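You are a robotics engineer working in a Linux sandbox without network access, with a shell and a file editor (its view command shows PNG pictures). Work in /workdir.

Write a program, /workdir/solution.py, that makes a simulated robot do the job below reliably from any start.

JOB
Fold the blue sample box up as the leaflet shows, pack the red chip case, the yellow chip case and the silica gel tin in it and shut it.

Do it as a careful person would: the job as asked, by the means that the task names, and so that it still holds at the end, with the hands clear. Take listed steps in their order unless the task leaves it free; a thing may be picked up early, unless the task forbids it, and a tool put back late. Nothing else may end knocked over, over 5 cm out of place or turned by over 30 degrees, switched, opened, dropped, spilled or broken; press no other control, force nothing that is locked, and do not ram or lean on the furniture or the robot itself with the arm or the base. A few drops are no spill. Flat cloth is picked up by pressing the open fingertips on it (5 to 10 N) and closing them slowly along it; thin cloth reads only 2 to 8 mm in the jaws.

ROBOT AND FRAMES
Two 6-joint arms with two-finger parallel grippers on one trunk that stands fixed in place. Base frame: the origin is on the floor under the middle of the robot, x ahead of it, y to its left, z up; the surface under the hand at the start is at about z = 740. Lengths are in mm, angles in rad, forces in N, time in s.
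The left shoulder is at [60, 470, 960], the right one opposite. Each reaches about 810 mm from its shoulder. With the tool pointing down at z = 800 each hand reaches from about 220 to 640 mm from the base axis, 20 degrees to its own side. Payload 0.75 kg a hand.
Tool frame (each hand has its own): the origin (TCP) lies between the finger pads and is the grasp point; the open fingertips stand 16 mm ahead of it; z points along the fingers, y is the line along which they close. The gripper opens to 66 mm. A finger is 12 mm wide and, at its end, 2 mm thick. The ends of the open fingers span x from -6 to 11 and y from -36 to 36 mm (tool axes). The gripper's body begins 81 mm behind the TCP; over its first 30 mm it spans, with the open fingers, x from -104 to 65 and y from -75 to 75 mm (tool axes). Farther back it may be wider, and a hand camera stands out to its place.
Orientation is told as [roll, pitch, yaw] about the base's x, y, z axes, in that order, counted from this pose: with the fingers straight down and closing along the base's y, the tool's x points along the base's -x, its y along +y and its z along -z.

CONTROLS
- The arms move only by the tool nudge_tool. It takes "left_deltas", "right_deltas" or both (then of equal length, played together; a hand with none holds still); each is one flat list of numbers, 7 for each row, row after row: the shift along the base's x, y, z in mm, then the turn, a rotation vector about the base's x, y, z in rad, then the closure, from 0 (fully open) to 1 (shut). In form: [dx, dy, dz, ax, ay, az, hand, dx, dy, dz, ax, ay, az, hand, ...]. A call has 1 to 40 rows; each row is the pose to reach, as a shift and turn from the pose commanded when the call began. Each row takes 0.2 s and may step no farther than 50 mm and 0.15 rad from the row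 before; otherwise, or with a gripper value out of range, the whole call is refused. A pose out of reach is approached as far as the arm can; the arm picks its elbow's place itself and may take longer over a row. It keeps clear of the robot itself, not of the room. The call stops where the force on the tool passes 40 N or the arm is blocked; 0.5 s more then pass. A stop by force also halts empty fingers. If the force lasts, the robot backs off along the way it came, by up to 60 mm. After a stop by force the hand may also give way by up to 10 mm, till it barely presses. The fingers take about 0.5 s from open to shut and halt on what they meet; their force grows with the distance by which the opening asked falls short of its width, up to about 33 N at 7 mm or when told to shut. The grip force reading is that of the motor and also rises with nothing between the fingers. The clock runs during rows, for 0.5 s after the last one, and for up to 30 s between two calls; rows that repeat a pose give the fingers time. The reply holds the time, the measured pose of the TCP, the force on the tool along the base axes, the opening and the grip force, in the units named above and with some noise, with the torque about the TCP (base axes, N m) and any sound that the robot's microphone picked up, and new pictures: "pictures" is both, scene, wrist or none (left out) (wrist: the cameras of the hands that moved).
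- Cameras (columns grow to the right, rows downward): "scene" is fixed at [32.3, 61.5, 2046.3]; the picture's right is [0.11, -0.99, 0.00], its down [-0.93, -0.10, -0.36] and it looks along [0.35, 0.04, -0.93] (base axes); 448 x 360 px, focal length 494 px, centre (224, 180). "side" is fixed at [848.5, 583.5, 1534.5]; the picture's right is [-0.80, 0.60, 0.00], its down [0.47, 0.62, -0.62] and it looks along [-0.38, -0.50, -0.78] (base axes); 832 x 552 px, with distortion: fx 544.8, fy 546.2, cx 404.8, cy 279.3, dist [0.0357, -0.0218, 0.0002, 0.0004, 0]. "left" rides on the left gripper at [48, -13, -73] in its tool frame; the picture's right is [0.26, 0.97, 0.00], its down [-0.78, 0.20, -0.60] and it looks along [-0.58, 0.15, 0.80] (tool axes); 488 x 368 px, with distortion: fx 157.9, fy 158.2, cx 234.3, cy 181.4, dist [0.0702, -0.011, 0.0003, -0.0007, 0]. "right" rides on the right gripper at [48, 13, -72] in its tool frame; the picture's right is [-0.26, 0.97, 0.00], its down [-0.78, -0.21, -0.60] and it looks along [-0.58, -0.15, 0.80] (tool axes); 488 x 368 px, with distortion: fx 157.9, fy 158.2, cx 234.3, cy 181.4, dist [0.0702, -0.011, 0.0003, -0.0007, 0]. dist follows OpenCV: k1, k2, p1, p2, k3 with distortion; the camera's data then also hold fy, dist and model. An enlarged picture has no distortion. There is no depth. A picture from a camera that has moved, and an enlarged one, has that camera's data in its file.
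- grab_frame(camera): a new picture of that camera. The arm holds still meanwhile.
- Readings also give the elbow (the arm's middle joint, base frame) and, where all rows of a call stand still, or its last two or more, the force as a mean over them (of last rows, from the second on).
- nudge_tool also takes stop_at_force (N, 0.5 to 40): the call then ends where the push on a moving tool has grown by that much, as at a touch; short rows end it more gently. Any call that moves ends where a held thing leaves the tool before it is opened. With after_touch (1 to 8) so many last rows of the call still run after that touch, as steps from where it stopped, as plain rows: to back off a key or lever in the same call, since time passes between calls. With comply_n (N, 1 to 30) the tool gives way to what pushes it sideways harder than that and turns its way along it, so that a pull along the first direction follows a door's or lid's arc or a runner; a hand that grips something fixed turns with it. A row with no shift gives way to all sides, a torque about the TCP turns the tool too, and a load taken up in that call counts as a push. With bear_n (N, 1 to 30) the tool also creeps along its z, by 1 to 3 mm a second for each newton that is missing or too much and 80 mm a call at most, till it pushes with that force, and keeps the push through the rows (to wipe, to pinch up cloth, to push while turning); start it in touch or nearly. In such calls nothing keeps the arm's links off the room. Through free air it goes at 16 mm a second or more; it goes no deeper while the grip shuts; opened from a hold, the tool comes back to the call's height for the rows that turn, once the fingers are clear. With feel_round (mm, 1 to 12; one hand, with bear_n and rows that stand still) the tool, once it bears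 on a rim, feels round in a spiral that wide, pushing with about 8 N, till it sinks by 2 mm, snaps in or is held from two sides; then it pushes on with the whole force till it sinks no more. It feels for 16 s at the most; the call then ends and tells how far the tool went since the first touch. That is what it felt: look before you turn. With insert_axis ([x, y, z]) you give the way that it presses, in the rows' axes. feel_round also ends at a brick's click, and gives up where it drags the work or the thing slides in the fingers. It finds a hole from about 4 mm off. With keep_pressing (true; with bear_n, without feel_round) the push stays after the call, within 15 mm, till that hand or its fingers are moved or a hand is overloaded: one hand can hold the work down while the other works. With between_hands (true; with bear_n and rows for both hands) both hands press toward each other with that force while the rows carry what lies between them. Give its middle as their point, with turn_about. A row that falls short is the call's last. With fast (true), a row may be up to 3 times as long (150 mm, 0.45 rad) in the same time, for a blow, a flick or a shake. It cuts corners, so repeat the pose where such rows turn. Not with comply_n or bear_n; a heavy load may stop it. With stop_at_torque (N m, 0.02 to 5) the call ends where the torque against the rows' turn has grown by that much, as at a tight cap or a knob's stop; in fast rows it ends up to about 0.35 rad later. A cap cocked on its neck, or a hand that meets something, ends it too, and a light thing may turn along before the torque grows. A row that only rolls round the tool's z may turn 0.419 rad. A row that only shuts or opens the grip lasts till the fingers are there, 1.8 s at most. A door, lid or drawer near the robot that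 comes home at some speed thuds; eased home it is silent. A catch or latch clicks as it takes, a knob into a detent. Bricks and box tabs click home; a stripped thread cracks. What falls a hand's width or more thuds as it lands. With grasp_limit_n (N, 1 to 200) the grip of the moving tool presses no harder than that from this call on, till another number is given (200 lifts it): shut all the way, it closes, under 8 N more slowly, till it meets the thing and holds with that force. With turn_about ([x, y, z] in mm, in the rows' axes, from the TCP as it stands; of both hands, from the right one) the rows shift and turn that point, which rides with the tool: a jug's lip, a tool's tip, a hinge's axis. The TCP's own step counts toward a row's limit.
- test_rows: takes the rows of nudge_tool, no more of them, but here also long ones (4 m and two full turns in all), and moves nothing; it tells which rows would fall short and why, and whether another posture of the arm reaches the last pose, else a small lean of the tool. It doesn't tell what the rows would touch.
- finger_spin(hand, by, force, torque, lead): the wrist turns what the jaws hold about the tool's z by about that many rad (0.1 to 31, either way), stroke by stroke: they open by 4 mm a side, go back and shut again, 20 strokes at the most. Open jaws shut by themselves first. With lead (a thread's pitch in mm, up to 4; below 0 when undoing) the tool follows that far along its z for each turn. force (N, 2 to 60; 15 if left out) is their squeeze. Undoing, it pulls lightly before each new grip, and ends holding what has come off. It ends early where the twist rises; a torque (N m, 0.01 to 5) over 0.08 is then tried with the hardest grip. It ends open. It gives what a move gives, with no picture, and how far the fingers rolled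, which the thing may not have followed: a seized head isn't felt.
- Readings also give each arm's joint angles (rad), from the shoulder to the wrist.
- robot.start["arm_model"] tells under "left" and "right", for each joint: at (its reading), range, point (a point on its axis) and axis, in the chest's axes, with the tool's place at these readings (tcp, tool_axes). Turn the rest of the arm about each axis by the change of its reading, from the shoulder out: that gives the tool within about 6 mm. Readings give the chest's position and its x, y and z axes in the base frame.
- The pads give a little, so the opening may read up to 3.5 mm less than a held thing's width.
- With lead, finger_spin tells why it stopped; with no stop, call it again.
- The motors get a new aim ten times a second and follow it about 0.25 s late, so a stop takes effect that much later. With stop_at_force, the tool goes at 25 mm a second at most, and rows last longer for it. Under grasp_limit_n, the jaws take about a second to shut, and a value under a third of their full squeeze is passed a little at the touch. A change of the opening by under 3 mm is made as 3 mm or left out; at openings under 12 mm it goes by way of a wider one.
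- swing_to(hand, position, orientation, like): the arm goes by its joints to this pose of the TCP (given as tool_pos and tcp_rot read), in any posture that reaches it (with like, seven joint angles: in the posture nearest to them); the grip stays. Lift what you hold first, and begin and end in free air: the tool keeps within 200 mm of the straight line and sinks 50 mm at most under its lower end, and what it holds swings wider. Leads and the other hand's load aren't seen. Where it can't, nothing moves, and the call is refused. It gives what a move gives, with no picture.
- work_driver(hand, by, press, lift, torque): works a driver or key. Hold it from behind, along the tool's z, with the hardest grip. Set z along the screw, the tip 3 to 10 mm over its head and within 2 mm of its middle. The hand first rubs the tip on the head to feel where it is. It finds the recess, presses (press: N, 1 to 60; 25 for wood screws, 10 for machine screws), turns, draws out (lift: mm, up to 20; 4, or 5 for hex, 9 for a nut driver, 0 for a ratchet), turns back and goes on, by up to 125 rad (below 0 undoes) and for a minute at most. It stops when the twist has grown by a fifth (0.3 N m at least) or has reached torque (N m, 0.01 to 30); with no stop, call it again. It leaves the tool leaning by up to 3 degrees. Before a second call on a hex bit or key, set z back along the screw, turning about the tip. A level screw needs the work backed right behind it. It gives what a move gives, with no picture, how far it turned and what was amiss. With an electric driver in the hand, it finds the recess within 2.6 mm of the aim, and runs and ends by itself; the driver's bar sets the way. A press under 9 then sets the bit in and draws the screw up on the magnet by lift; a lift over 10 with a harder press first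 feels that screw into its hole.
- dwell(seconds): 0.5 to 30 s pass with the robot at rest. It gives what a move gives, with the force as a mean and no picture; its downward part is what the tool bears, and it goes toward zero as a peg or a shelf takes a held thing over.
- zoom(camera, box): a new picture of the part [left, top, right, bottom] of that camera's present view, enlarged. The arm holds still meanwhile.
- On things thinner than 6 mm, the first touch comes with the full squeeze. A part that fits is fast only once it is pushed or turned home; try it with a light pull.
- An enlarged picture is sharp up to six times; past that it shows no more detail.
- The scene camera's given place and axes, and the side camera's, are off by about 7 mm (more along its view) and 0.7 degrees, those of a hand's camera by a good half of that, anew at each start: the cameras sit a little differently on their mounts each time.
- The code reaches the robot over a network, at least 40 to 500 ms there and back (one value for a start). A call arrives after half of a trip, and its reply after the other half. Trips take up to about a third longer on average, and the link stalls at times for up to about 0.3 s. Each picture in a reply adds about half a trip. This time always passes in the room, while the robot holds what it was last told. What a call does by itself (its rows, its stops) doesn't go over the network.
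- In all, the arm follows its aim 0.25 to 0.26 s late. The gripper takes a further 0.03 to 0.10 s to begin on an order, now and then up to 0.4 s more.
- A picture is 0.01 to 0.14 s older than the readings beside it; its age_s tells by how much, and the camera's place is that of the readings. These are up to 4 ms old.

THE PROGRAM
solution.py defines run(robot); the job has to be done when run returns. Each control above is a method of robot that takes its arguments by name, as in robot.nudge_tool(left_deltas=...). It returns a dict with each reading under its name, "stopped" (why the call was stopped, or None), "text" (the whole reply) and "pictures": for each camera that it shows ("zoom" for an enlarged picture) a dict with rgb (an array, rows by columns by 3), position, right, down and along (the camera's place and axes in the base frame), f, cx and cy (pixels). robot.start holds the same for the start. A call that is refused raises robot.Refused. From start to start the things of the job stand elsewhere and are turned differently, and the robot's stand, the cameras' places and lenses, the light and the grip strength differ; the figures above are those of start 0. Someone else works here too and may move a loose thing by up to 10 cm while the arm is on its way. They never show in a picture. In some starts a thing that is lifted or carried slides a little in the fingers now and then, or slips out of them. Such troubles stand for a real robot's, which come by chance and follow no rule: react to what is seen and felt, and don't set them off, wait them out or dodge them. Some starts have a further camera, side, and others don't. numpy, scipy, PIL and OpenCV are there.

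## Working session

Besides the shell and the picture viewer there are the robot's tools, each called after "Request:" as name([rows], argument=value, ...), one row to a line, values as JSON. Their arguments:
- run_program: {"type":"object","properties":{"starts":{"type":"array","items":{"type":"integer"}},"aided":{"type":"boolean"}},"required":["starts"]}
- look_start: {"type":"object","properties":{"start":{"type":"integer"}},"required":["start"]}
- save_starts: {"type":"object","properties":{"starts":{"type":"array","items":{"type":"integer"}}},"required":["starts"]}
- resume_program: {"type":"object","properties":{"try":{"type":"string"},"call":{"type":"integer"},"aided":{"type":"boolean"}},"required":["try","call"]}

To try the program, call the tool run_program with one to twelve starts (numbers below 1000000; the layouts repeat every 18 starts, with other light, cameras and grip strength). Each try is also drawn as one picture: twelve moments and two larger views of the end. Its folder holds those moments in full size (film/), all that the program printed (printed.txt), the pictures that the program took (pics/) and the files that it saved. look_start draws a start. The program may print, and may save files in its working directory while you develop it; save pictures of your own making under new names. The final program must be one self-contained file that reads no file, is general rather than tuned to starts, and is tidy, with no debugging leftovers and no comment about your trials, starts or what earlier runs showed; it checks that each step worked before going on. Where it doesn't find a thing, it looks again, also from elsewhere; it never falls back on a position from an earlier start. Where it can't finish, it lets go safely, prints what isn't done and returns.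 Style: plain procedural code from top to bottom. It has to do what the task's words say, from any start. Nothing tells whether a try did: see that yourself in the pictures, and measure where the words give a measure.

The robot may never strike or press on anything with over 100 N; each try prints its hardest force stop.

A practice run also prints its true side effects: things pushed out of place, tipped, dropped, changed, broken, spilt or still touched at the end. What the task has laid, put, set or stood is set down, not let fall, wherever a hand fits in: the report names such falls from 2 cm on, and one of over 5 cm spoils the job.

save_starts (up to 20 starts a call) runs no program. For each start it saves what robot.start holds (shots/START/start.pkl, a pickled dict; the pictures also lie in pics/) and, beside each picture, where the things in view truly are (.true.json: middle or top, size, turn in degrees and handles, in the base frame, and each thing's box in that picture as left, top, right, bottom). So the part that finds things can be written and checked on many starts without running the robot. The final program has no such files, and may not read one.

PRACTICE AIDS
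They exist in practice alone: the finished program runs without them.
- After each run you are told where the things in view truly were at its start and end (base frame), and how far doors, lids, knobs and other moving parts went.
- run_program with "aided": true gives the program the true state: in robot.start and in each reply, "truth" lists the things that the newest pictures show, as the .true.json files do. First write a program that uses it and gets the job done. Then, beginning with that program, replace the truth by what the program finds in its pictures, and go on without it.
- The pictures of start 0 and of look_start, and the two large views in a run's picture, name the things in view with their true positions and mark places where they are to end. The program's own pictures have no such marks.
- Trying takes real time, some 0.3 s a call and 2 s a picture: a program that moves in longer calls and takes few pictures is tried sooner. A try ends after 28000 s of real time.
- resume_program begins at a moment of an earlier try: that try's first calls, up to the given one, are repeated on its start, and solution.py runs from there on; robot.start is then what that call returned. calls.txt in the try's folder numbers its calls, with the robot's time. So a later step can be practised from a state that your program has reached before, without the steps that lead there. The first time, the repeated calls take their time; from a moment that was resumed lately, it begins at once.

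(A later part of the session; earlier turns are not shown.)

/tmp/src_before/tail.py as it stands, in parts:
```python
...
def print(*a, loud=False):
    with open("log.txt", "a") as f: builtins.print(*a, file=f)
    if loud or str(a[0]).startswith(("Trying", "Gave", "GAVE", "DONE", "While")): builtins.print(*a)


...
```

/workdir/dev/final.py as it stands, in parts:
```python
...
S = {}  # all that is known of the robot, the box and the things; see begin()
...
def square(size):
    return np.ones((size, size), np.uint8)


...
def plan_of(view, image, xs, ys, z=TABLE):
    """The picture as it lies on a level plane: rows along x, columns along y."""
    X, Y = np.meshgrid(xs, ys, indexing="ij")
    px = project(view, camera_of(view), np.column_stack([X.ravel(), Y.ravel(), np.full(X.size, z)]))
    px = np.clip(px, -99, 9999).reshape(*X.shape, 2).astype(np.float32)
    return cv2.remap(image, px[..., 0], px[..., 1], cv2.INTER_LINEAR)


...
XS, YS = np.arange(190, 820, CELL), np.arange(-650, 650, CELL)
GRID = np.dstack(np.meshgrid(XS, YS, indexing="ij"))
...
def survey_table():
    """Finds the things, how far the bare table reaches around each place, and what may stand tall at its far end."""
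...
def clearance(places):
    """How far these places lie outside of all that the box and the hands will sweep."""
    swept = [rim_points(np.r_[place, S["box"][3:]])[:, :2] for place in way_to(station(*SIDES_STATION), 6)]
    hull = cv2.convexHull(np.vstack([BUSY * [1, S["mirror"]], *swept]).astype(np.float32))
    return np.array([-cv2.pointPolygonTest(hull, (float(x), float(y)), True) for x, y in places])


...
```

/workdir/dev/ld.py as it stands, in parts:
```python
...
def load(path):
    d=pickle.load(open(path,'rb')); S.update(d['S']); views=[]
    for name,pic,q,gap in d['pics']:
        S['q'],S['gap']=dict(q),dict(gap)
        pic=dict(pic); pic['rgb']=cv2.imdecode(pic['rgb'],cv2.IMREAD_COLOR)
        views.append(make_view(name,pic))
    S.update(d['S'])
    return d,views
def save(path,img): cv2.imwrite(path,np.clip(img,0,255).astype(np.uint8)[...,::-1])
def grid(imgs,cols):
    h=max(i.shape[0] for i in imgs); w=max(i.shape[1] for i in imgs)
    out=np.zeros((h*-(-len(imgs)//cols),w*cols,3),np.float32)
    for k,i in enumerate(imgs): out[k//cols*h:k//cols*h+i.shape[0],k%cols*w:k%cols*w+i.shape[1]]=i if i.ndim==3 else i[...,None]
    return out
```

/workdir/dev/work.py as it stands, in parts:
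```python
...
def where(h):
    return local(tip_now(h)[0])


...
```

```bash
cd /workdir; ls runs/069_start21 runs/068_start21 runs/068_start29; cat runs/069_start21/log.txt | cut -c1-330 | head -40; echo; cat runs/069_start21/texts.txt | cut -c1-700 | tail -12
```

```text
runs/068_start21:
calls.txt
cp_clear_away_red.pkl
cp_clear_away_sil.pkl
cp_clear_away_yel.pkl
cp_crease_sides.pkl
cp_press_sides.pkl
film
film.png
log.txt
look_01_survey.pkl
look_02_crease_sides.pkl
look_03_crease_sides.pkl
pics
printed.txt
solution.py
texts.txt

runs/068_start29:
calls.txt
cp_clear_away_red.pkl
cp_clear_away_sil.pkl
cp_clear_away_yel.pkl
cp_crease_sides.pkl
cp_press_sides.pkl
film
film.png
log.txt
look_01_survey.pkl
look_02_notice_red.pkl
look_03_notice_red.pkl
look_04_clear_away_red.pkl
look_05_notice_yel.pkl
look_06_notice_yel.pkl
look_07_clear_away_yel.pkl
look_08_notice_sil.pkl
look_09_notice_sil.pkl
look_10_clear_away_sil.pkl
look_11_crease_sides.pkl
look_12_crease_sides.pkl
look_13_crease_sides.pkl
pics
printed.txt
solution.py
texts.txt

runs/069_start21:
calls.txt
film
film.png
log.txt
printed.txt
solution.py
a 96.6 [317.7, 100.4, 758.5] [-0.002, -0.327, -0.993] [-2.1, 1.5, 4.4] [0.07, -0.14, 0.09] 51.7 11.7 stopped in row 1 (left hand): the force on the tool passed its limit a
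a 97.5 [317.7, 100.3, 758.6] [-0.002, -0.327, -0.993] [-0.5, 1.3, 2.3] [0.07, -0.08, 0.02] 51.7 12.4 None
a 98.4 [317.8, 100.3, 758.6] [-0.002, -0.327, -0.993] [-1.0, 1.1, 0.3] [-0.01, -0.06, 0.04] 51.7 12.9 None
a 99.4 [317.8, 100.2, 758.6] [-0.002, -0.327, -0.993] [-1.5, 0.2, 0.8] [0.02, -0.05, 0.03] 51.7 11.9 None
a 100.3 [317.8, 100.2, 758.6] [-0.002, -0.327, -0.993] [-1.1, -0.1, 1.4] [0.0, -0.08, 0.03] 51.7 11.9 None
a 101.2 [317.9, 100.2, 758.6] [-0.002, -0.327, -0.993] [-0.6, 1.2, -0.3] [0.02, 0.0, -0.03] 51.7 12.8 None
a 102.1 [317.9, 100.2, 758.6] [-0.002, -0.327, -0.993] [-0.1, -0.6, -0.1] [0.08, -0.01, 0.02] 51.7 12.2 None
a 103.0 [317.9, 100.2, 758.6] [-0.002, -0.327, -0.993] [0.3, -0.4, 1.5] [0.09, 0.0, 0.0] 51.7 12.6 None
b 106.5 [317.9, 100.2, 758.6] [-0.002, -0.327, -0.993] [1.1, 0.4, 1.2] [0.06, 0.02, 0.04] 51.7 12.3 None
b 110.0 [317.9, 100.3, 758.6] [-0.002, -0.327, -0.993] [0.5, 0.2, 1.0] [0.08, 0.02, -0.01] 51.7 12.6 None
b 113.5 [317.8, 100.3, 758.6] [-0.002, -0.327, -0.993] [-0.2, 0.5, 1.5] [0.08, -0.02, 0.02] 51.7 12.2 None
b 117.0 [317.8, 100.3, 758.6] [-0.002, -0.327, -0.993] [-0.6, -0.9, 1.5] [0.02, -0.01, 0.03] 51.7 12.4 None
b 120.4 [317.8, 100.3, 758.6] [-0.002, -0.327, -0.993] [-0.3, 0.0, 0.5] [0.02, -0.05, 0.02] 51.7 12.9 None
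b 123.9 [317.8, 100.4, 758.6] [-0.002, -0.327, -0.993] [0.4, 0.1, 0.3] [0.02, 0.0, -0.02] 51.7 12.2 None
dw 127.6 [317.8, 100.4, 758.6] [-0.002, -0.328, -0.993] [0.0, 0.1, 0.4] [0.03, -0.02, -0.01] 51.7 12.1 None
c 128.5 [317.8, 100.4, 758.6] [-0.002, -0.328, -0.993] [-0.5, -0.6, 0.8] [0.01, 0.03, 0.0] 51.7 12.6 None
c 129.3 [317.8, 100.4, 758.6] [-0.002, -0.328, -0.993] [0.0, -0.3, 0.5] [0.03, -0.01, 0.04] 51.7 12.6 None
c 130.2 [317.8, 100.4, 758.6] [-0.002, -0.328, -0.993] [-0.5, 0.6, 1.0] [0.03, 0.0, -0.01] 51.7 12.3 None
c 131.1 [317.8, 100.4, 758.6] [-0.002, -0.328, -0.993] [0.3, -0.8, 0.5] [0.02, 0.02, 0.01] 51.7 12.6 None
cat: runs/069_start21/texts.txt: No such file or directory
```

```bash
cd /workdir; cut -c1-260 runs/068_start29/log.txt | head -120; cat tools/build.py; cat dev/ld.py
```

```text
  c3 t6 | l [290,350,224] e[0,0,-1] F[1,0,-1] g66.0 | r [290,-350,224] e[0,0,-1] F[2,0,-1] g66.0 | (468,283,22) 
  c6 t9 | l [415,272,169] e[0,2,-1] F[0,1,-1] g66.0 | r [414,-31,173] e[-1,-1,3] F[-2,-3,-1] g66.0 | (468,283,22) 
  c7 t12 | l [405,210,110] e[0,0,0] F[0,0,-1] g66.0 | r [405,30,113] e[0,0,3] F[-4,-3,-1] g66.0 | (468,283,22) 
  c8 t17 | l [435,229,100] e[0,-1,0] F[3,0,0] g66.0 | r [434,9,99] e[-1,-1,-1] F[2,0,-1] g66.0 | (468,283,22) 
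  c9 t22 | l [474,240,99] e[-1,0,-1] F[1,1,0] g66.0 | r [474,0,100] e[-1,0,0] F[0,0,-2] g66.0 | (468,283,22) 
  c10 t26 | l [416,269,89] e[1,-1,-1] F[-1,0,0] g66.0 | r [415,-29,88] e[0,1,-2] F[3,3,0] g66.0 | (468,283,22) 
  c11 t29 | l [387,260,100] e[2,0,0] F[2,-1,0] g66.0 | r [384,-20,98] e[-1,0,-2] F[0,-1,-2] g66.0 | (468,283,22) 
  c12 t34 | l [395,269,89] e[0,-1,-1] F[0,-1,-1] g66.0 | r [394,-31,88] e[-1,-1,-2] F[1,1,-2] g66.0 | (468,283,22) 
  c13 t39 | l [404,270,79] e[-1,0,-1] F[-1,0,-1] g66.0 | r [405,-31,81] e[0,-1,1] F[2,3,0] g66.0 | (468,283,22) 
  c14 t44 | l [290,350,225] e[0,0,0] F[1,-1,0] g66.0 | r [289,-350,224] e[-1,0,-1] F[1,0,1] g66.0 | (468,283,22) 
  c16 t48 | l [-186,-77,225] e[0,1,0] F[0,2,-1] g66.0 | r [-291,-340,225] e[0,-2,0] F[-2,-2,-1] g66.0 | (468,283,22) 
  c19 t52 | l [-144,131,224] e[1,0,-1] F[0,-1,-1] g66.0 | r [-405,-517,224] e[0,1,-1] F[2,0,-1] g66.0 | (468,283,22) 
  notice red True 0.81 0.54 0.34 0.44 0.44 0.17 0.47 0.81 [375. -80.  84.] [372.0, -82.0, 749.0] -97.0 0
  notice yel True 0.61 0.69 0.91 0.93 0.53 0.61 0.91 0.93 [507.5  22.5  78. ] [503.0, 21.0, 749.0] -103.0 0
  notice sil True 0.42 0.70 0.58 0.47 0.40 0.90 0.84 0.48 [267.5 145.    0. ] [261.0, 147.0, 748.0] 49.0 0
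 survey (474,282,22)  truth [468. 283.] 22.0
== clear_away_red call 21
  c22 t80 | r [-232,-308,80] e[0,2,0] F[0,0,0] g66.0 | (468,283,22) 
  notice red True 0.94 [376.6 -85.1  81. ] [372.0, -82.0, 749.0] -97.0 0
  c23 t84 | r [-225,-303,9] e[1,0,2] F[-4,-2,0] g66.0 | (468,283,22) 
  c24 t87 | r [-224,-303,8] e[2,0,1] F[0,0,0] g49.8 | (468,283,22) 
  c25 t94 | r [-156,-541,35] e[0,1,1] F[1,0,-1] g49.8 | (468,283,22) 
  c26 t97 | r [-156,-542,7] e[0,0,2] F[-1,0,0] g49.5 | (468,283,22) 
  c27 t99 | r [-156,-542,8] e[0,0,0] F[1,-1,-1] g59.7 | (468,283,22) 
  c28 t102 | r [-167,-542,91] e[-1,0,0] F[-2,0,0] g65.7 | (468,283,22) 
  notice red True 0.92 [ 532.3 -279.7   24. ] [526.0, -280.0, 749.0] -157.0 0
 look4 t106 (468,283,22)  | err 5.4,-1.3,-0.1  cpu1
== clear_away_yel call 30
  c31 t111 | l [-103,-228,66] e[-1,1,1] F[0,2,0] g66.0 | (468,283,22) 
  notice yel True 0.87 [503.1  21.8  78. ] [503.0, 21.0, 749.0] -103.0 0
  c32 t114 | l [-66,-252,8] e[0,2,0] F[1,1,0] g66.0 | (468,283,22) 
  c33 t118 | l [-66,-254,8] e[1,0,0] F[1,-2,-1] g49.5 | (468,283,22) 
  c34 t125 | l [213,-109,34] e[-1,1,0] F[-1,2,-1] g49.5 | (468,283,22) 
  c35 t127 | l [215,-112,10] e[1,-1,3] F[0,0,2] g49.5 | (468,283,22) 
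  c36 t129 | l [216,-112,12] e[1,-1,1] F[4,-4,-2] g59.7 | (468,283,22) 
  c37 t132 | l [186,-88,83] e[1,-1,2] F[0,-1,0] g65.7 | (468,283,22) 
  notice yel True 0.91 [714.6 259.   72. ] [711.0, 258.0, 749.0] -108.0 0
 look7 t137 (468,283,22)  | err 5.5,-1.3,-0.1  cpu1
== clear_away_sil call 39
  c40 t142 | r [-247,-96,67] e[0,-1,2] F[-2,-2,0] g65.7 | (468,283,22) 
  notice sil True 0.88 [265.2 148.1   0. ] [261.0, 147.0, 748.0] 49.0 0
  c41 t145 | r [-241,-42,9] e[1,1,2] F[1,1,-1] g65.7 | (468,283,22) 
  c42 t149 | r [-242,-43,9] e[0,0,2] F[-1,-2,1] g43.9 | (468,283,22) 
  c44 t160 | r [-114,-633,36] e[1,-1,2] F[0,0,0] g43.9 | (468,283,22) 
  c45 t163 | r [-116,-630,6] e[-1,2,-1] F[0,1,2] g43.9 | (468,283,22) 
  c46 t165 | r [-116,-630,7] e[0,0,0] F[0,0,-1] g54.8 | (468,283,22) 
  c47 t168 | r [-150,-646,77] e[1,-2,0] F[3,0,0] g66.0 | (468,283,22) 
  notice sil True 0.90 [ 594.9 -350.8    0. ] [592.0, -351.0, 748.0] -14.0 0
 look10 t172 (468,283,22)  | err 5.5,-1.3,-0.1  cpu1
== crease_sides call 49
  c50 t180 | r [-103,-113,10] e[2,2,6] F[2,1,19] g30.0 | (468,283,22) 
  c51 t186 | l [1,-87,7] e[1,1,1] F[-3,3,13] g65.3 | (468,283,22) 
  c52 t191 | l [0,-79,5] e[0,0,1] F[0,-5,8] g66.0 | (465,284,23) 
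  c53 t193 | l [0,-78,5] e[0,1,1] F[0,-5,10] g64.4 | (465,284,23) 
  c54 t206 | l [2,-79,5] e[2,1,2] F[2,-1,12] g59.7 | (465,284,23) 
  c55 t210 | l [2,-77,108] e[-1,1,-2] F[-3,1,-2] g40.3 | (466,284,23) 
  c56 t214 | l [1,-89,6] e[1,1,1] F[-1,4,10] g65.3 | (466,284,23) 
  c57 t219 | l [0,-78,5] e[0,1,1] F[1,-5,5] g65.3 | (465,285,23) 
  c58 t226 | l [2,-79,5] e[2,0,2] F[-3,3,14] g60.1 | (465,285,23) 
  c59 t230 | l [3,-78,107] e[0,1,-3] F[0,-2,-1] g40.3 | (466,285,23) 
  c60 t235 | l [0,-84,6] e[0,2,1] F[-1,1,12] g65.3 | (467,284,23) 
  c61 t238 | l [0,-78,5] e[0,1,1] F[-2,-4,7] g65.7 | (466,285,23) 
  c62 t251 | l [2,-79,5] e[2,0,2] F[0,1,10] g58.1 | (466,285,23) 
  c63 t254 | l [1,-78,109] e[-1,1,-1] F[0,0,-1] g39.6 | (467,285,22) 
Trying to crease the sides: the fingertips missed the slots.
  c64 t257 | l [1,-76,31] e[0,2,1] F[0,0,0] g39.6 | (467,285,22) 
  c65 t260 | r [-101,-113,16] e[2,2,5] F[0,0,0] g30.0 | (467,285,22) 
  c66 t262 | l [2,-53,71] e[1,1,1] F[0,-2,0] g63.7 | (467,285,22) 
  c67 t265 | r [-116,-146,41] e[0,-2,-3] F[1,1,-1] g54.1 | (467,285,22) 
 look11 t270 (467,285,22)  | err 5.1,-1.5,0.5  cpu1
  c70 t279 | r [-101,-114,10] e[4,1,6] F[3,1,19] g30.0 | (467,285,22) 
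  c71 t285 | l [-1,-87,6] e[-1,1,1] F[-4,6,13] g63.4 | (467,285,22) 
  c72 t289 | l [-1,-80,5] e[-1,-1,1] F[1,-5,5] g65.7 | (465,285,23) 
  c73 t291 | l [-2,-80,5] e[-2,-1,1] F[-2,-9,11] g64.7 | (465,285,23) 
  c74 t294 | l [-2,-79,5] e[-2,0,1] F[-4,-6,13] g64.4 | (464,286,23) 
  c75 t296 | l [-1,-77,5] e[-1,2,1] F[-3,-8,11] g65.3 | (463,287,24) 
  c76 t309 | l [1,-78,5] e[1,1,2] F[-1,2,11] g58.1 | (463,287,24) 
  c77 t313 | l [1,-76,109] e[0,2,-1] F[-1,1,-2] g39.6 | (462,287,24) 
  c78 t318 | l [0,-88,6] e[0,2,1] F[-4,7,12] g66.0 | (463,287,24) 
  c79 t322 | l [0,-78,5] e[0,1,1] F[-2,0,11] g65.3 | (463,287,24) 
  c80 t330 | l [2,-78,5] e[2,1,2] F[-1,2,14] g60.1 | (463,287,24) 
  c81 t333 | l [4,-77,109] e[2,1,-1] F[1,-1,0] g41.2 | (464,287,24) 
  c82 t338 | l [-1,-84,6] e[-1,2,1] F[-3,3,12] g66.0 | (464,287,24) 
  c83 t341 | l [-2,-80,6] e[-2,-1,2] F[-3,-2,11] g65.3 | (464,287,24) 
  c84 t344 | l [-2,-79,6] e[-2,0,2] F[-5,-2,15] g64.4 | (464,287,24) 
  c85 t347 | l [0,-79,6] e[0,0,2] F[-1,-8,12] g64.7 | (464,287,24) 
  c86 t349 | l [2,-77,6] e[2,2,2] F[-2,-9,13] g66.0 | (463,287,24) 
  c87 t352 | l [1,-78,5] e[1,0,2] F[-3,2,15] g55.1 | (464,287,24) 
  c88 t360 | r [-412,-517,226] e[-1,-2,1] F[0,0,0] g66.0 | (465,288,23) 
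  c90 t370 | l [-198,-306,12] e[-1,-2,1] F[0,-2,-1] g51.5 | (411,8,-5) tilt3 
  c91 t374 | l [1,-83,56] e[1,-1,2] F[4,-4,-1] g61.7 | (410,9,-5) 
  c92 t378 | l [-145,330,228] e[1,-2,3] F[2,-1,1] g64.7 | r [-96,-366,224] e[1,0,-1] F[1,0,-1] g66.0 | (410,9,-5) 
  c95 t382 | l [-47,213,165] e[-1,4,-5] F[-1,2,-1] g64.7 | r [-25,-91,171] e[0,0,1] F[-1,-2,-1] g66.0 | (410,9,-5) 
  c96 t384 | l [-52,146,110] e[0,-2,0] F[1,-1,-1] g64.7 | r [-39,-31,111] e[0,0,1] F[0,-1,0] g66.0 | (410,9,-5) 
  c97 t388 | l [-24,168,101] e[0,-2,1] F[-2,1,-1] g64.7 | r [-9,-50,100] e[-1,-1,0] F[-1,-1,-1] g66.0 | (410,9,-5) 
  c98 t393 | l [14,183,101] e[-2,0,1] F[-2,2,0] g64.7 | r [34,-56,101] e[1,1,1] F[0,0,0] g66.0 | (410,9,-5) 
  c99 t398 | l [-46,207,92] e[0,-2,2] F[1,-1,0] g64.7 | r [-25,-91,89] e[0,0,-1] F[2,2,-1] g66.0 | (410,9,-5) 
  c100 t401 | l [-75,193,102] e[1,-3,2] F[2,-2,-1] g64.7 | r [-56,-82,100] e[0,1,0] F[0,1,0] g66.0 | (410,9,-5) 
  c101 t406 | l [-67,207,91] e[-1,0,1] F[0,0,0] g64.7 | r [-45,-92,89] e[0,0,-1] F[1,-1,0] g66.0 | (410,9,-5) 
  c102 t410 | l [-58,210,80] e[-2,2,0] F[-2,2,0] g64.7 | r [-34,-92,80] e[1,0,0] F[0,2,0] g66.0 | (410,9,-5) 
  c103 t415 | l [-142,332,224] e[3,0,-1] F[0,0,-1] g64.7 | r [-96,-367,225] e[1,-1,0] F[1,1,0] g66.0 | (410,9,-5) 
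  c106 t428 | l [-2,109,7] e[-2,-1,3] F[-1,0,21] g29.7 | (412,7,-4) 
  c107 t434 | r [0,-70,7] e[0,-1,2] F[-2,-4,10] g65.7 | (412,7,-4) 
  c108 t438 | r [-1,-77,6] e[-1,1,2] F[-3,4,7] g65.7 | (412,7,-5) 
  c109 t440 | r [1,-78,6] e[1,0,2] F[0,6,8] g65.3 | (412,7,-4) 
  c110 t443 | r [1,-78,6] e[1,0,2] F[-1,9,10] g65.3 | (412,7,-4) 
  c111 t445 | r [1,-78,6] e[1,0,2] F[0,14,7] g65.0 | (412,6,-5) 
  c112 t453 | r [0,-77,5] e[0,0,2] F[0,0,15] g57.8 | (412,7,-4) 
  c113 t457 | r [1,-77,107] e[0,0,-3] F[2,1,-2] g39.9 | (409,5,-6) 
  c114 t461 | r [1,-68,8] e[1,-1,2] F[-3,-3,13] g65.3 | (409,5,-6) 
  c115 t466 | r [0,-79,6] e[0,-1,2] F[-4,0,11] g66.0 | (409,5,-6) 
  c116 t473 | r [2,-79,6] e[2,0,3] F[-1,-2,15] g59.1 | (409,5,-6) 
  c117 t477 | r [5,-80,109] e[3,-1,-1] F[2,2,0] g40.3 | (408,4,-6) tilt1 
  c118 t482 | r [0,-72,7] e[0,-1,2] F[-2,-4,11] g66.0 | (408,4,-6) 
  c119 t485 | r [-2,-77,7] e[-2,1,3] F[-4,0,12] g65.3 | (408,4,-6) 
  c120 t488 | r [-1,-78,6] e[-1,0,2] F[-5,0,17] g64.7 | (408,4,-6) 
  c121 t490 | r [1,-78,7] e[1,0,3] F[-4,7,14] g64.4 | (408,4,-6) 
  c122 t493 | r [1,-79,7] e[1,-1,3] F[-2,9,11] g64.7 | (408,4,-6) 
  c123 t501 | r [-3,-77,6] e[-3,1,3] F[-4,-7,19] g49.5 | (409,4,-6) 
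  c125 t511 | l [-151,331,225] e[-1,-1,0] F[2,-1,0] g65.7 | (410,6,-6) 
"""build.py [final] | [resume=path] [verbose=a,b] [stop=step] [truth=0/1]"""
import sys,glob
src=''.join(open(f).read() for f in sorted(glob.glob('/workdir/src/p[0-9].py')))
open('/workdir/dev/final.py','w').write(src)
if 'final' not in sys.argv:
    a=dict(x.split('=') for x in sys.argv[1:])
    DEV={'resume':'/workdir/runs/'+a['resume'] if 'resume' in a else None,'verbose':tuple(a.get('verbose','none').split(',')),'stop':a.get('stop'),'truth':int(a.get('truth',0)),'tries':int(a.get('tries',9)),'grab':int(a.get('grab',1)),'digits':int(a['digits']) if 'digits' in a else None}
    src+=open('/workdir/src/tail.py').read()+f'\nDEV = {DEV!r}\n'
    if 'extra' in a: src+=open(a['extra']).read()
compile(src,'solution','exec')
open('/workdir/solution.py','w').write(src)
"""loads dumps"""
import sys,pickle,glob; sys.path.insert(0,'/workdir/dev')
import final as P
from final import *
np.set_printoptions(suppress=True,precision=1,linewidth=200)
def load(path):
    d=pickle.load(open(path,'rb')); S.update(d['S']); views=[]
    for name,pic,q,gap in d['pics']:
        S['q'],S['gap']=dict(q),dict(gap)
        pic=dict(pic); pic['rgb']=cv2.imdecode(pic['rgb'],cv2.IMREAD_COLOR)
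        views.append(make_view(name,pic))
    S.update(d['S'])
    return d,views
def save(path,img): cv2.imwrite(path,np.clip(img,0,255).astype(np.uint8)[...,::-1])
def grid(imgs,cols):
    h=max(i.shape[0] for i in imgs); w=max(i.shape[1] for i in imgs)
    out=np.zeros((h*-(-len(imgs)//cols),w*cols,3),np.float32)
    for k,i in enumerate(imgs): out[k//cols*h:k//cols*h+i.shape[0],k%cols*w:k%cols*w+i.shape[1]]=i if i.ndim==3 else i[...,None]
    return out
```

```bash
cd /workdir; cut -c1-230 runs/068_start29/log.txt | sed -n 120,160p; echo ======; grep -n -A45 '== crease_sides' runs/068_start21/log.txt | cut -c1-230; grep -n 'stopped' runs/068_start21/texts.txt | cut -c1-900
```

```text
  c125 t511 | l [-151,331,225] e[-1,-1,0] F[2,-1,0] g65.7 | (410,6,-6) 
  c126 t514 | r [0,-77,23] e[0,-2,-2] F[1,0,-1] g40.9 | (417,8,-7) 
  c127 t517 | r [0,-76,29] e[0,0,-1] F[0,-1,-1] g40.9 | (417,8,-7) 
Trying to crease the sides: the blank slipped out of the fingers.
  c128 t518 | l [-295,201,225] e[0,0,0] F[2,2,0] g65.7 | (417,8,-7) 
  c129 t519 | r [0,-76,29] e[0,0,0] F[-1,0,0] g40.9 | (417,8,-7) 
  c130 t521 | l [-302,202,269] e[-1,-1,0] F[0,0,-1] g65.7 | (417,8,-7) 
  c131 t524 | r [6,-97,66] e[1,0,-2] F[0,1,0] g64.7 | (417,8,-7) 
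 look12 t528 (417,8,-7)  | err 2.4,-2.4,0.5 s-:+13  cpu2
  c136 t541 | l [-1,109,7] e[-1,-1,3] F[-1,2,21] g30.7 | (419,6,-6) 
  c137 t547 | r [0,-70,7] e[0,0,2] F[-2,-3,12] g64.4 | (419,6,-6) 
  c138 t551 | r [-1,-77,6] e[-1,1,2] F[2,5,6] g65.3 | (419,6,-6) 
  c139 t554 | r [0,-77,6] e[0,1,2] F[1,9,10] g65.3 | (419,6,-6) 
  c140 t556 | r [0,-78,6] e[0,0,2] F[-1,8,10] g65.0 | (419,6,-6) 
  c141 t558 | r [1,-78,6] e[1,0,2] F[0,13,8] g65.0 | (419,5,-6) 
  c142 t566 | r [1,-77,6] e[1,0,3] F[1,-1,15] g55.4 | (419,5,-6) 
  c144 t576 | l [-169,326,226] e[-1,-2,1] F[0,0,0] g65.7 | (419,5,-6) 
  c145 t579 | r [0,-75,25] e[0,1,-1] F[2,1,-1] g51.8 | (417,8,-7) tilt3 
  c146 t582 | r [1,-76,30] e[1,-1,0] F[1,-1,0] g51.5 | (381,9,-37) tilt6 back+3 be+ 3
  c147 t590 | r [1,-75,80] e[1,0,0] F[0,0,-1] g51.8 | l [-146,5,95] e[-2,0,2] F[-1,0,1] g39.9 | (383,6,-43) tilt15 
  c148 t593 | l [-108,2,81] e[-3,-1,-2] F[-1,1,-3] g2.0 | (384,5,-43) tilt16 back+5 s- 4
  c149 t596 | r [96,-127,179] e[0,0,-1] F[1,2,0] g59.7 | (384,5,-43) tilt17 back+6 lid+3
  c150 t600 | l [-108,-1,89] e[-1,-1,1] F[0,0,-1] g2.0 | r [151,0,69] e[1,0,2] F[0,0,-1] g65.7 | (387,6,-40) tilt7 s--2
  c151 t605 | r [104,0,49] e[-2,0,2] F[-2,-2,2] g2.6 | (386,8,-40) tilt16 s--9 s+ 34
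  c152 t610 | l [-81,-2,32] e[-1,-2,3] F[-3,0,1] g2.0 | r [83,0,29] e[4,0,0] F[1,2,0] g2.0 | (385,7,-40) s- 92 s+ 89
  c153 t615 | l [-128,0,82] e[2,0,3] F[3,0,-1] g36.0 | r [131,0,78] e[1,0,-1] F[2,4,0] g35.6 | (388,5,-40) s- 47 s+ 44
 look13 t621 (388,5,-40) s- 47 s+ 44 be+ 2 | err 1.6,-1.2,-0.3  cpu1
== press_sides call 155
======
20:== crease_sides call 21
21-  c22 t85 | r [0,110,6] e[0,0,2] F[-2,1,21] g29.8 | (362,31,-146) 
22-  c23 t91 | l [-2,-72,4] e[-2,-3,0] F[-1,-6,15] g66.0 | (362,31,-146) 
23-  c24 t94 | l [-2,-77,3] e[-2,1,-1] F[-1,8,5] g65.6 | (362,32,-146) 
24-  c25 t97 | l [-2,-79,3] e[-2,-1,-1] F[-2,10,5] g65.8 | (361,34,-146) 
25-  c26 t105 | l [3,-78,3] e[3,0,0] F[2,-3,15] g52.4 | (361,34,-146) 
26-     STOP stopped in row 35 (left hand): the force on the tool passed its limit at 40 N (the readings are from after the stop); the commanded pose is now the measured one
27-Trying to crease the sides: stopped in row 35 (left hand): the force on the tool passed its limit at 40 N (the readings are from after the stop); the commanded pose is now the measured one.
28-  c28 t114 | l [3,-78,3] e[0,0,0] F[0,0,1] g51.7 | (361,34,-146) 
29-  c29 t115 | r [-219,239,203] e[1,0,0] F[-3,0,-2] g63.9 | (361,34,-146) 
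30-  c30 t119 | l [2,-95,43] e[-1,-1,-2] F[0,3,-1] g65.8 | (360,36,-146) 
31-  c31 t121 | r [-218,248,246] e[1,0,-1] F[1,0,-1] g63.9 | (360,36,-146) 
32- look2 t125 (360,36,-146)  | err 1.2,-5.6,-0.2  cpu1
33-  c34 t135 | r [-1,112,6] e[-1,2,2] F[-1,0,20] g30.1 | (360,36,-146) 
34-  c35 t140 | l [0,-73,3] e[0,-5,-1] F[-1,-3,10] g65.6 | (360,36,-146) 
35-  c36 t144 | l [0,-78,3] e[0,0,-1] F[0,7,5] g65.6 | (359,38,-146) 
36-  c37 t146 | l [0,-79,3] e[0,-1,-1] F[-1,4,14] g65.5 | (358,39,-146) 
37-  c38 t156 | l [1,-78,2] e[1,0,0] F[0,0,12] g51.7 | (358,39,-146) 
38-  c39 t164 | r [-270,277,224] e[0,0,-1] F[1,0,-1] g66.0 | (358,39,-146) 
39-  c40 t167 | l [0,-76,21] e[0,-1,-3] F[0,2,-1] g51.7 | (359,37,-146) tilt3 
40-  c41 t170 | l [1,-77,27] e[1,-2,-3] F[0,0,-1] g51.7 | (383,1,-141) tilt4 
41-  c42 t177 | l [0,-77,78] e[0,-2,-2] F[1,-1,-1] g51.7 | r [-147,6,92] e[-3,1,-1] F[-1,0,1] g40.0 | (382,2,-138) tilt14 
42-  c43 t180 | r [-108,3,82] e[-3,0,-1] F[1,0,-1] g1.9 | (382,2,-138) tilt16 back+4 s- 5
43-  c44 t184 | l [97,-129,178] e[1,-2,-3] F[0,1,-1] g59.7 | (382,2,-137) tilt17 back+5 lid+4
44-  c45 t188 | r [-108,0,90] e[0,0,2] F[1,0,-1] g1.9 | l [151,-1,67] e[1,-1,0] F[1,1,0] g65.6 | (386,1,-140) tilt8 back-2 s--2
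45-  c46 t192 | l [101,-1,48] e[-4,-1,2] F[-1,-1,2] g2.0 | (384,-2,-140) tilt16 s--9 s+ 37
46-  c47 t198 | r [-80,1,31] e[0,1,2] F[-2,-2,-1] g1.9 | l [84,-1,29] e[4,-1,0] F[1,-1,-1] g1.9 | (385,1,-140) tilt1 s- 94 s+ 88
47-  c48 t203 | r [-130,0,80] e[0,0,1] F[1,0,-1] g36.0 | l [128,-3,77] e[-2,-3,-2] F[0,-1,0] g35.9 | (385,1,-139) s- 48 s+ 45
48- look3 t209 (385,1,-139) s- 48 s+ 45 | err 1.1,-6.2,-0.1  cpu1
49-== press_sides call 50
465:stopped in row 35 (left hand): the force on the tool passed its limit at 40 N (the readings are from after the stop); the commanded pose is now the measured one
```

```bash
cd /workdir; for r in 067_start21 068_start21 069_start21 067_start26 067_start18 067_start33 067_start29; do echo "--- $r"; cat runs/$r/printed.txt | cut -c1-260 | head -20; done; sed -n 440,500p runs/068_start21/texts.txt | cut -c1-300
```

```text
--- 067_start21
Trying to crease the sides: stopped in row 3 (left hand): the force on the tool passed its limit at 40 N (the readings are from after the stop); the commanded pose is now the measured one.
Trying to crease the sides: stopped in row 4 (left hand): the force on the tool passed its limit at 40 N (the readings are from after the stop); the commanded pose is now the measured one.
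Trying to crease the sides: stopped in row 7 (left hand): the force on the tool passed its limit at 40 N (the readings are from after the stop); the commanded pose is now the measured one.
Trying to crease the sides: stopped in row 4 (left hand): the force on the tool passed its limit at 40 N (the readings are from after the stop); the commanded pose is now the measured one.
Trying to crease the sides: stopped in row 4 (left hand): the force on the tool passed its limit at 40 N (the readings are from after the stop); the commanded pose is now the measured one.
Gave up: five tries to crease the sides failed. Not done: crease the sides, stand the sides up, fold the front ears, fold the back ears, crease the front wall, roll the front wall over, crease the back wall, fold the flap, crease the wings, stand the wings up,
--- 068_start21
Trying to crease the sides: stopped in row 35 (left hand): the force on the tool passed its limit at 40 N (the readings are from after the stop); the commanded pose is now the measured one.
--- 069_start21
--- 067_start26
Trying to roll the front wall over: the inner wall does not go in.
The box is folded, packed and shut.
--- 067_start18
Trying to pack the silica gel tin: the silica gel tin is not between the pads.
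The box is folded, packed and shut.
--- 067_start33
Trying to pack the yellow chip case: stopped in row 20 (right hand): the held thing left the tool; the commanded pose is now the measured one.
Trying to pack the silica gel tin: the silica gel tin is not between the pads.
The box is folded, packed and shut.
--- 067_start29
Trying to lay the yellow chip case aside: a place is out of the right hand's reach.
Trying to lay the yellow chip case aside: stopped in row 18 (right hand): the held thing left the tool; the commanded pose is now the measured one.
Trying to lay the silica gel tin aside: right hand out of reach, approached as far as the arm can.
Trying to lay the silica gel tin aside: the silica gel tin is not to be seen.
Trying to lay the silica gel tin aside: the silica gel tin is not to be seen.
Trying to lay the silica gel tin aside: the silica gel tin is not to be seen.
Trying to lay the silica gel tin aside: the silica gel tin is not to be seen.
Gave up: five tries to lay the silica gel tin aside failed. Not done: lay the silica gel tin aside, crease the sides, stand the sides up, fold the front ears, fold the back ears, crease the front wall, roll the front wall over, crease the back wall, fold the f
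left joints allow a turn about the tool's z of: [2.967, -3.142]
chest position: [-0.5, 0.1, 959.9]
chest axes: [[1.0, 0.0, 0.0005], [0.0, 1.0, 0.0], [-0.0005, 0.0, 1.0]]
CALL 27 nudge_tool {'right_deltas': (38, [-139.78, -261.44, 240.47, 0.14, -0.99, 2.06, 0.0])}
# 27 time: 112.5
left_tool_pos: [316.9, 99.1, 758.5]
left_tcp_rot: [0.004, -0.339, -1.0]
left_ft_force: [0.4, -0.1, 0.6]
left_ft_torque: [0.01, -0.04, 0.01]
left_finger_gap: 51.7
left_grip_force: 12.4
left_joint angles: [0.962, 0.538, 0.0, 1.96, 0.03, 0.307, -0.066]
left_elbow: [177.0, 302.0, 1187.1]
right_tool_pos: [317.0, -289.1, 962.4]
right_tcp_rot: [0.229, -0.087, 0.794]
right_ft_force: [-2.9, -0.7, -0.7]
right_ft_torque: [-0.03, -0.04, 0.01]
right_finger_gap: 63.9
right_grip_force: 0.0
right_joint angles: [0.459, -0.098, 0.0, 2.039, 0.262, 1.21, -0.442]
right_elbow: [87.0, -456.9, 1264.1]
right joints allow a turn about the tool's z of: [3.491, -2.618]
chest position: [0.3, 0.1, 959.8]
chest axes: [[1.0, 0.0, 0.0], [0.0, 1.0, 0.0], [0.0, 0.0, 1.0]]
stops so far: 1, the hardest at 40 N
stopped in row 35 (left hand): the force on the tool passed its limit at 40 N (the readings are from after the stop); the commanded pose is now the measured one
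CALL 28 nudge_tool {'left_deltas': (3, [0.0, 0.0, 0.0, 0.0, 0.0, 0.0, 0.39])}
# 28 time: 113.8
left_tool_pos: [316.9, 99.2, 758.5]
left_tcp_rot: [0.004, -0.339, -1.0]
left_ft_force: [-0.5, 0.1, 0.6]
left_mean force: [0.12, 0.51, 0.45]
left_ft_torque: [0.05, -0.09, 0.05]
left_finger_gap: 51.7
left_grip_force: 12.6
left_joint angles: [0.962, 0.538, 0.0, 1.96, 0.03, 0.307, -0.066]
left_elbow: [177.0, 302.0, 1187.1]
right_tool_pos: [317.9, -288.5, 962.2]
right_tcp_rot: [0.231, -0.085, 0.794]
right_ft_force: [-2.6, -0.9, -0.4]
right_mean force: [-2.67, -1.17, -1.21]
right_ft_torque: [0.02, -0.12, -0.07]
right_finger_gap: 63.9
right_grip_force: 0.0
right_joint angles: [0.459, -0.093, 0.0, 2.033, 0.262, 1.21, -0.44]
right_elbow: [88.1, -456.2, 1263.9]
left joints allow a turn about the tool's z of: [2.967, -3.142]
chest position: [0.3, 0.1, 959.8]
chest axes: [[1.0, 0.0, 0.0], [0.0, 1.0, 0.0], [0.0, 0.0, 1.0]]
stops so far: 1, the hardest at 40 N
CALL 29 nudge_tool {'right_deltas': (3, [1.18, 0.7, -0.14, -0.0, 0.0, -0.0, 0.03])}
# 29 time: 115.1
left_tool_pos: [316.9, 99.2, 758.5]
left_tcp_rot: [0.004, -0.339, -1.0]
left_ft_force: [0.3, 0.8, 0.4]
left_mean force: [-0.34, 0.34, 0.81]
left_ft_torque: [0.01, -0.04, 0.05]
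left_finger_gap: 51.7
left_grip_force: 12.8
left_joint angles: [0.962, 0.538, 0.0, 1.96, 0.03, 0.307, -0.066]
left_elbow: [177.0, 302.0, 1187.1]
```

```bash
cd /workdir; python3 tools/build.py final; ls runs/*/look_*survey.pkl | head -40; cat > dev/t_bare2.py <<'E'
import sys; sys.path.insert(0,'/workdir/dev')
from ld import *
d,views=load(sys.argv[1])
print([ (v['name'],v['rgb'].shape) for v in views])
vs=views[-8:]
ims=[plan_of(v,v['rgb'],XS,YS)[::-1,::-1] for v in vs]
ims.append(np.clip(S['bare']*4,0,255)[::-1,::-1])
save('/workdir/view/bare.png',grid(ims,3))
E
python3 dev/t_bare2.py runs/068_start29/look_01_survey.pkl
```

```text
runs/047_start0/look_01_survey.pkl
runs/052_start10/look_01_survey.pkl
runs/052_start11/look_01_survey.pkl
runs/052_start3/look_01_survey.pkl
runs/052_start4/look_01_survey.pkl
runs/052_start7/look_01_survey.pkl
runs/052_start8/look_01_survey.pkl
runs/053_start0/look_01_survey.pkl
runs/053_start3/look_01_survey.pkl
runs/054_start11/look_01_survey.pkl
runs/054_start3/look_01_survey.pkl
runs/054_start4/look_01_survey.pkl
runs/054_start8/look_01_survey.pkl
runs/057_start1/look_01_survey.pkl
runs/057_start11/look_01_survey.pkl
runs/057_start4/look_01_survey.pkl
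runs/057_start8/look_01_survey.pkl
runs/060_start2/look_01_survey.pkl
runs/060_start5/look_01_survey.pkl
runs/060_start8/look_01_survey.pkl
runs/061_start10/look_01_survey.pkl
runs/061_start12/look_01_survey.pkl
runs/061_start6/look_01_survey.pkl
runs/061_start7/look_01_survey.pkl
runs/061_start9/look_01_survey.pkl
runs/062_start13/look_01_survey.pkl
runs/062_start14/look_01_survey.pkl
runs/062_start15/look_01_survey.pkl
runs/062_start16/look_01_survey.pkl
runs/062_start17/look_01_survey.pkl
runs/068_start21/look_01_survey.pkl
runs/068_start29/look_01_survey.pkl
[('scene', (360, 448, 3)), ('scene', (360, 448, 3)), ('scene', (360, 448, 3)), ('right', (368, 488, 3)), ('left', (368, 488, 3)), ('right', (368, 488, 3)), ('left', (368, 488, 3)), ('right', (368, 488, 3)), ('left', (368, 488, 3)), ('right', (368, 488, 3)), ('left', (368, 488, 3)), ('right', (368, 488, 3)), ('left', (368, 488, 3)), ('right', (368, 488, 3)), ('left', (368, 488, 3)), ('right', (368, 488, 3)), ('left', (368, 488, 3)), ('right', (368, 488, 3)), ('left', (368, 488, 3)), ('scene', (360, 448, 3)), ('right', (368, 488, 3)), ('left', (368, 488, 3)), ('scene', (360, 448, 3)), ('scene', (360, 448, 3)), ('right', (368, 488, 3)), ('left', (368, 488, 3)), ('scene', (360, 448, 3)), ('scene', (360, 448, 3))]
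```

View /workdir/view/bare.png

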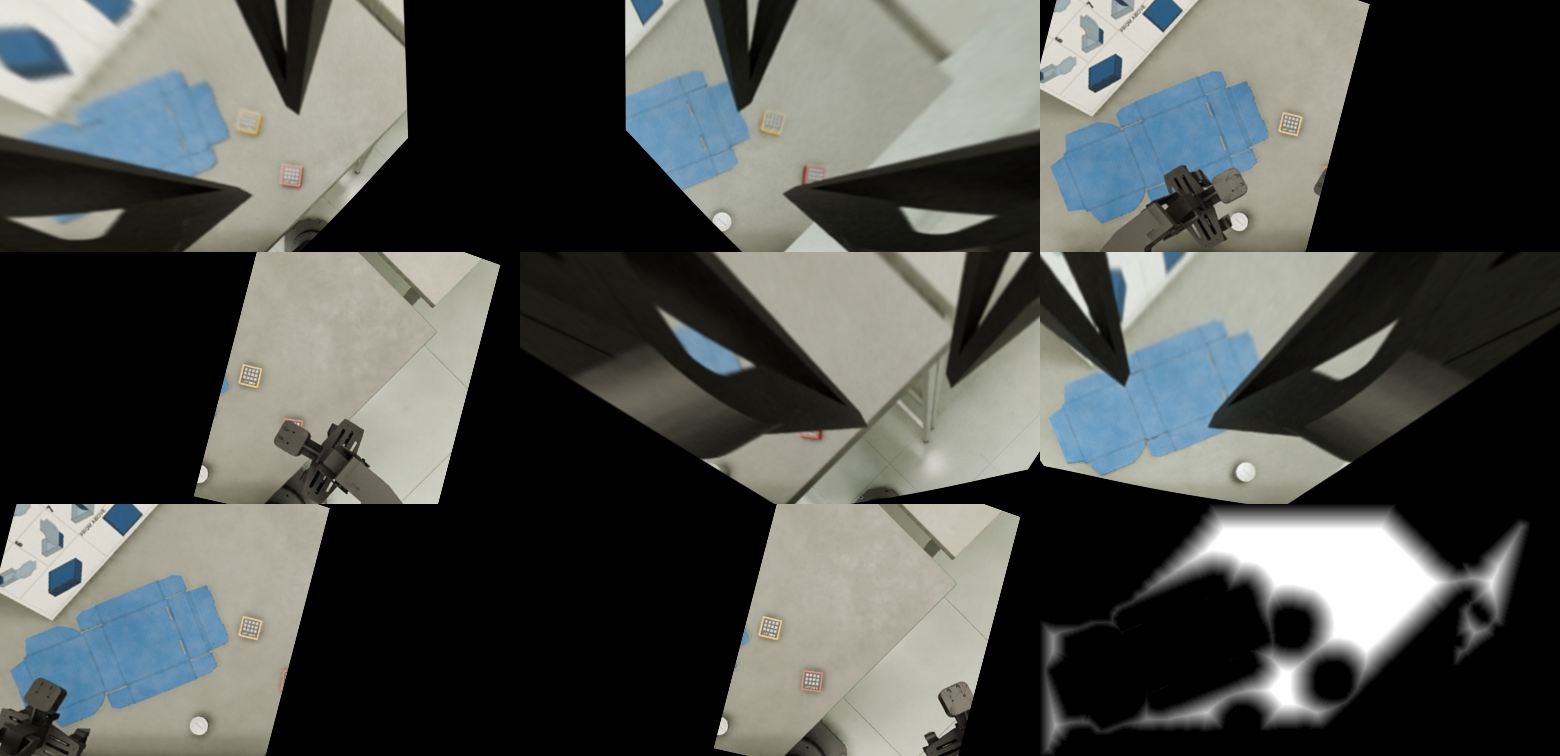

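```bash
cd /workdir; sed -n 18,75p runs/067_start29/calls.txt | cut -c1-220; ls runs/067_start29 runs/067_start29/pics | head -30; cat tools/dry2.py
```

```text
18 48.8 s zoom
19 51.7 s nudge_tool
20 51.9 s zoom
21 52.0 s zoom
22 70.6 s nudge_tool
23 73.5 s nudge_tool
24 76.7 s nudge_tool
25 83.9 s nudge_tool
26 86.3 s nudge_tool
27 88.3 s nudge_tool
28 91.3 s nudge_tool
29 95.0 s nudge_tool
30 95.2 s zoom
31 100.3 s nudge_tool
32 103.5 s nudge_tool
33 105.8 s nudge_tool
34 107.1 s nudge_tool
35 108.3 s nudge_tool
36 110.7 s nudge_tool
37 113.7 s nudge_tool
38 118.4 s nudge_tool
39 118.6 s zoom
40 123.8 s nudge_tool
41 127.5 s nudge_tool
42 130.6 s nudge_tool
43 133.0 s nudge_tool
44 137.9 s nudge_tool
45 139.1 s nudge_tool
46 140.3 s nudge_tool
47 142.7 s nudge_tool
48 145.1 s nudge_tool
49 150.2 s nudge_tool
50 150.3 s zoom
51 155.3 s nudge_tool
52 160.6 s nudge_tool
53 163.6 s nudge_tool
54 166.3 s nudge_tool
55 173.6 s nudge_tool
56 176.0 s nudge_tool
57 178.0 s nudge_tool
58 181.1 s nudge_tool
59 185.3 s nudge_tool
60 185.5 s zoom
61 191.1 s nudge_tool
62 194.2 s nudge_tool
63 197.4 s nudge_tool
64 202.9 s nudge_tool
65 204.1 s nudge_tool
66 205.5 s nudge_tool
67 207.9 s nudge_tool
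68 210.7 s nudge_tool
69 216.1 s nudge_tool
70 216.3 s zoom
71 221.9 s nudge_tool
72 227.2 s nudge_tool
73 227.4 s zoom
74 227.5 s zoom
75 230.6 s nudge_tool
runs/067_start29:
calls.txt
film
film.png
pics
printed.txt
solution.py

runs/067_start29/pics:
000_left.json
000_left.png
000_right.json
000_right.png
000_scene.json
000_scene.png
000_side.json
000_side.png
005_scene.json
005_scene.png
006_zoom.json
006_zoom.png
007_left.json
007_left.png
007_right.json
007_right.png
008_left.json
008_left.png
008_right.json
008_right.png
010_left.json
"""dry run of the steps: dry2.py start [step,step]"""
import sys,json,glob,time; sys.path.insert(0,'/workdir/dev')
import final as P
from final import *
from scipy.optimize import nnls
np.set_printoptions(suppress=True,precision=0,linewidth=200)
PLATE=block((-300,180),(-650,650),(760,835))
def dist(Pp,Q):
    lo=np.maximum(Pp.min(0)-Q.max(0),Q.min(0)-Pp.max(0)).max()
    if lo>40: return lo
    Dd=(Pp[:,None]-Q[None]).reshape(-1,3)
    w=nnls(np.vstack([Dd.T,1e4*np.ones(len(Dd))]),np.r_[0,0,0,1e4],maxiter=2000)[0]
    return np.linalg.norm(w@Dd)
NAMES=['f1','f2','rail','cam','d405','wrist','fore','upper']
info={'xmax':0,'rows':0,'low':[]}
def fplay(paths,rest=1,**k):
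    worst={}; line=[f.lineno for f in __import__('traceback').extract_stack() if f.filename.endswith('final.py')][:-1]
    for i in range(max(len(p) for p in paths.values())):
        qs=dict(S['q']); gaps=dict(S['gap'])
        for h,p in paths.items(): q,g,_=p[min(i,len(p)-1)]; qs[h]=q; gaps[h]=OPEN*(1-g)
        H={h:arm_hulls(h,qs[h],gaps[h]) for h in HANDS}; out={}
        for h in paths:
            out[h[0]+'-table']=min((c[:,2].min()-TABLE+6,n) for c,n in zip(H[h][2:],NAMES[2:]))
            out[h[0]+'-stand']=min((dist(c,PLATE),n) for c,n in zip(H[h][:7],NAMES))
            V=np.vstack(H[h][:7]); V=V[V[:,2]<TABLE+200]
            if len(V): out[h[0]+'-leaflet']=((660+0.25*(V[:,2]-TABLE)-V[:,0])[np.abs(V[:,1])<330].min(initial=99),'')
            info['low']+=[v for v in V if v[2]<TABLE+25]
        out['hands']=min((dist(a,b),n+'/'+m) for a,n in zip(H['left'],NAMES) for b,m in zip(H['right'],NAMES))
        for n,v in out.items():
            if n not in worst or v[0]<worst[n][0]: worst[n]=(*v,i)
    for h,p in paths.items():
        Q=np.degrees([c[0] for c in p])
        if np.abs(Q[:,4]).min()<11 or Q[:,4].min()<0: print('   SINGULAR',line,h,Q[:,4].min().round())
        if (Q>np.degrees(Q_HIGH)-4).any() or (Q<np.degrees(Q_LOW)+4).any() or Q[:,2].min()<38: print('   LIMIT',line,h,Q.min(0).round(),Q.max(0).round())
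        S['q'][h],S['grip'][h],S['push'][h]=p[-1]; S['gap'][h]=max(OPEN*(1-p[-1][1]),1.9); S['goal'][h]=tip_now(h)
        if k.get('grasp_limit_n')==14 and abs(S['gap'][h]-40)<1: S['gap'][h]=52
        if p[-1][1]==1-40/66 and len(paths)==1: S['gap'][h]=52
    if k.get('grasp_limit_n')==200 and k.get('pictures') is None and rest==4: S['gap'][h]=8
    if k.get('grasp_limit_n')==12: info['held']=True
    for h in paths:
        if S['grip'][h]<1: info['held']=False
        if info.get('held'): S['gap'][h]=info['size']
    bad={n:(round(v[0]),*v[1:]) for n,v in worst.items() if v[0]<12}
    if bad: print('   CLOSE',line,bad)
    info['rows']+=max(len(p) for p in paths.values())+5
    if 'grasp_limit_n' in k and k['grasp_limit_n']==8: S['clicks']=2
    return {'pictures':{}}
P.play=fplay; P.has_missed=lambda h:False
def flook(*l): P.move({h:withdraw(h) for h in HANDS}); lay()
P.look=flook
def fsurvey(): flook()
P.survey=fsurvey
P.notice=lambda *a:True; P.views_of=lambda r:[]
_plan=P.plan_transfer
def fplan(name,goals):
    r=_plan(name,goals); info['k']=info.get('k',0)+1; info['size']=THINGS[name]
    near=np.vstack([rim_points(S['box']),S['tall']])
    d=lambda p,R,g:f"{p[:2].round()} h{np.degrees(np.arctan2(-R[1,0],-R[0,0])):.0f} t{np.degrees(np.arcsin(R[2,0])):.0f} e{ease(r[0],p,R,near,g):.0f}"
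    if info['k']%2: print(r[0],d(*r[1],66),'->',d(*r[2],THINGS[name]+10))
    return r
P.plan_transfer=fplan
if __name__=='__main__':
  for n in sys.argv[1].split(','):
    T={t['name']:t for t in json.load(open(f'/workdir/shots/{n}/pics/000_scene.true.json'))['things']}
    b=T['blue sample box']; box=np.zeros(17); box[:3]=b['centre'][0],b['centre'][1],rad(b['yaw'])
    S.update(q={},gap={h:66 for h in HANDS},goal={},aim={},clicks=0,mirror=1 if np.cos(box[2])>0 else -1,box=box,grip={h:0. for h in HANDS},push={h:np.zeros(3) for h in HANDS},errors={'scene':np.zeros(6),'left':np.zeros(23),'right':np.zeros(23)})
    for h in HANDS: S['q'][h]=posture(h,*aside(h))
    lay(); print('start',n,b['centre'],b['yaw'])
    for f in glob.glob(f'/workdir/shots/{n}/pics/*.true.json'): T.update({t['name']:t for t in json.load(open(f))['things']})
    S['things']={k:np.array([*T[k]['centre'][:2],rad(T[k]['yaw'])]) for k in THINGS}
    bare=(GRID[...,0]<690)&(np.abs(GRID[...,1])<590)&(GRID[...,0]>220)&((n!='11')|((GRID[...,0]-190)*300+(GRID[...,1]+30)*260>8000))
    S['bare']=CELL*cv2.distanceTransform(np.pad(bare.astype(np.uint8),1),cv2.DIST_L2,5)[1:-1,1:-1]; S['tall']=block((710,725),np.arange(-230,200,15),TABLE+np.array([50,85,120,155]))
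    for title,step,loose,done in STEPS:
        if len(sys.argv)>2 and not any(w in title for w in sys.argv[2].split(',')):
            if done() or 'aside' in title or 'pack' in title: continue
            import io,contextlib
            with contextlib.redirect_stdout(io.StringIO()): step(); flook()
            continue
        if done(): continue
        print(title,info['rows'],end=' ' if hasattr(step,'func') else '\n')
        try: step()
        except Trouble as e: print('   TROUBLE',e,[f.lineno for f in __import__('traceback').extract_tb(e.__traceback__)])
        flook()
  np.save('/tmp/low.npy',np.array(info['low']))
```

```bash
cd /workdir; cat > dev/t_bare3.py <<'E'
import sys,glob; sys.path.insert(0,'/workdir/dev')
from ld import *
files=[f for f in sorted(glob.glob('/workdir/runs/*/look_01_survey.pkl')) if f.split('/')[3][:3]>='057']
if len(sys.argv)>1: files=[f for f in files if any(w in f for w in sys.argv[1].split(','))]
ims=[]
for f in files:
    d,views=load(f); vs=views[-8:]
    it=iter([vs[:4],vs[4:]]); P.views_over_table=lambda *a: next(it); P.notice=lambda *a:True
    P.survey_table()
    a,b=[plan_of(v,v['rgb'],XS,YS) for v in vs[-2:]]
    im=np.where(a.sum(2,keepdims=True)>10,a,b)
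    ok=(S['bare']>35); pl=GRID[ok]; cl=np.zeros(ok.shape,bool); cl[ok]=clearance(pl)>55
    im[cl]=im[cl]*[0.6,1.2,0.6]
    e=(S['bare']>0).astype(np.uint8); e=e-cv2.erode(e,square(3)); im[e>0]=[255,0,0]
    im=np.ascontiguousarray(im[::-1,::-1]); cv2.putText(im,f.split('/')[3],(5,15),0,0.5,(255,255,0),1)
    ims.append(im)
save('/workdir/view/bare.png',grid(ims,3))
E
python3 dev/t_bare3.py
```

```text
(no output)
```

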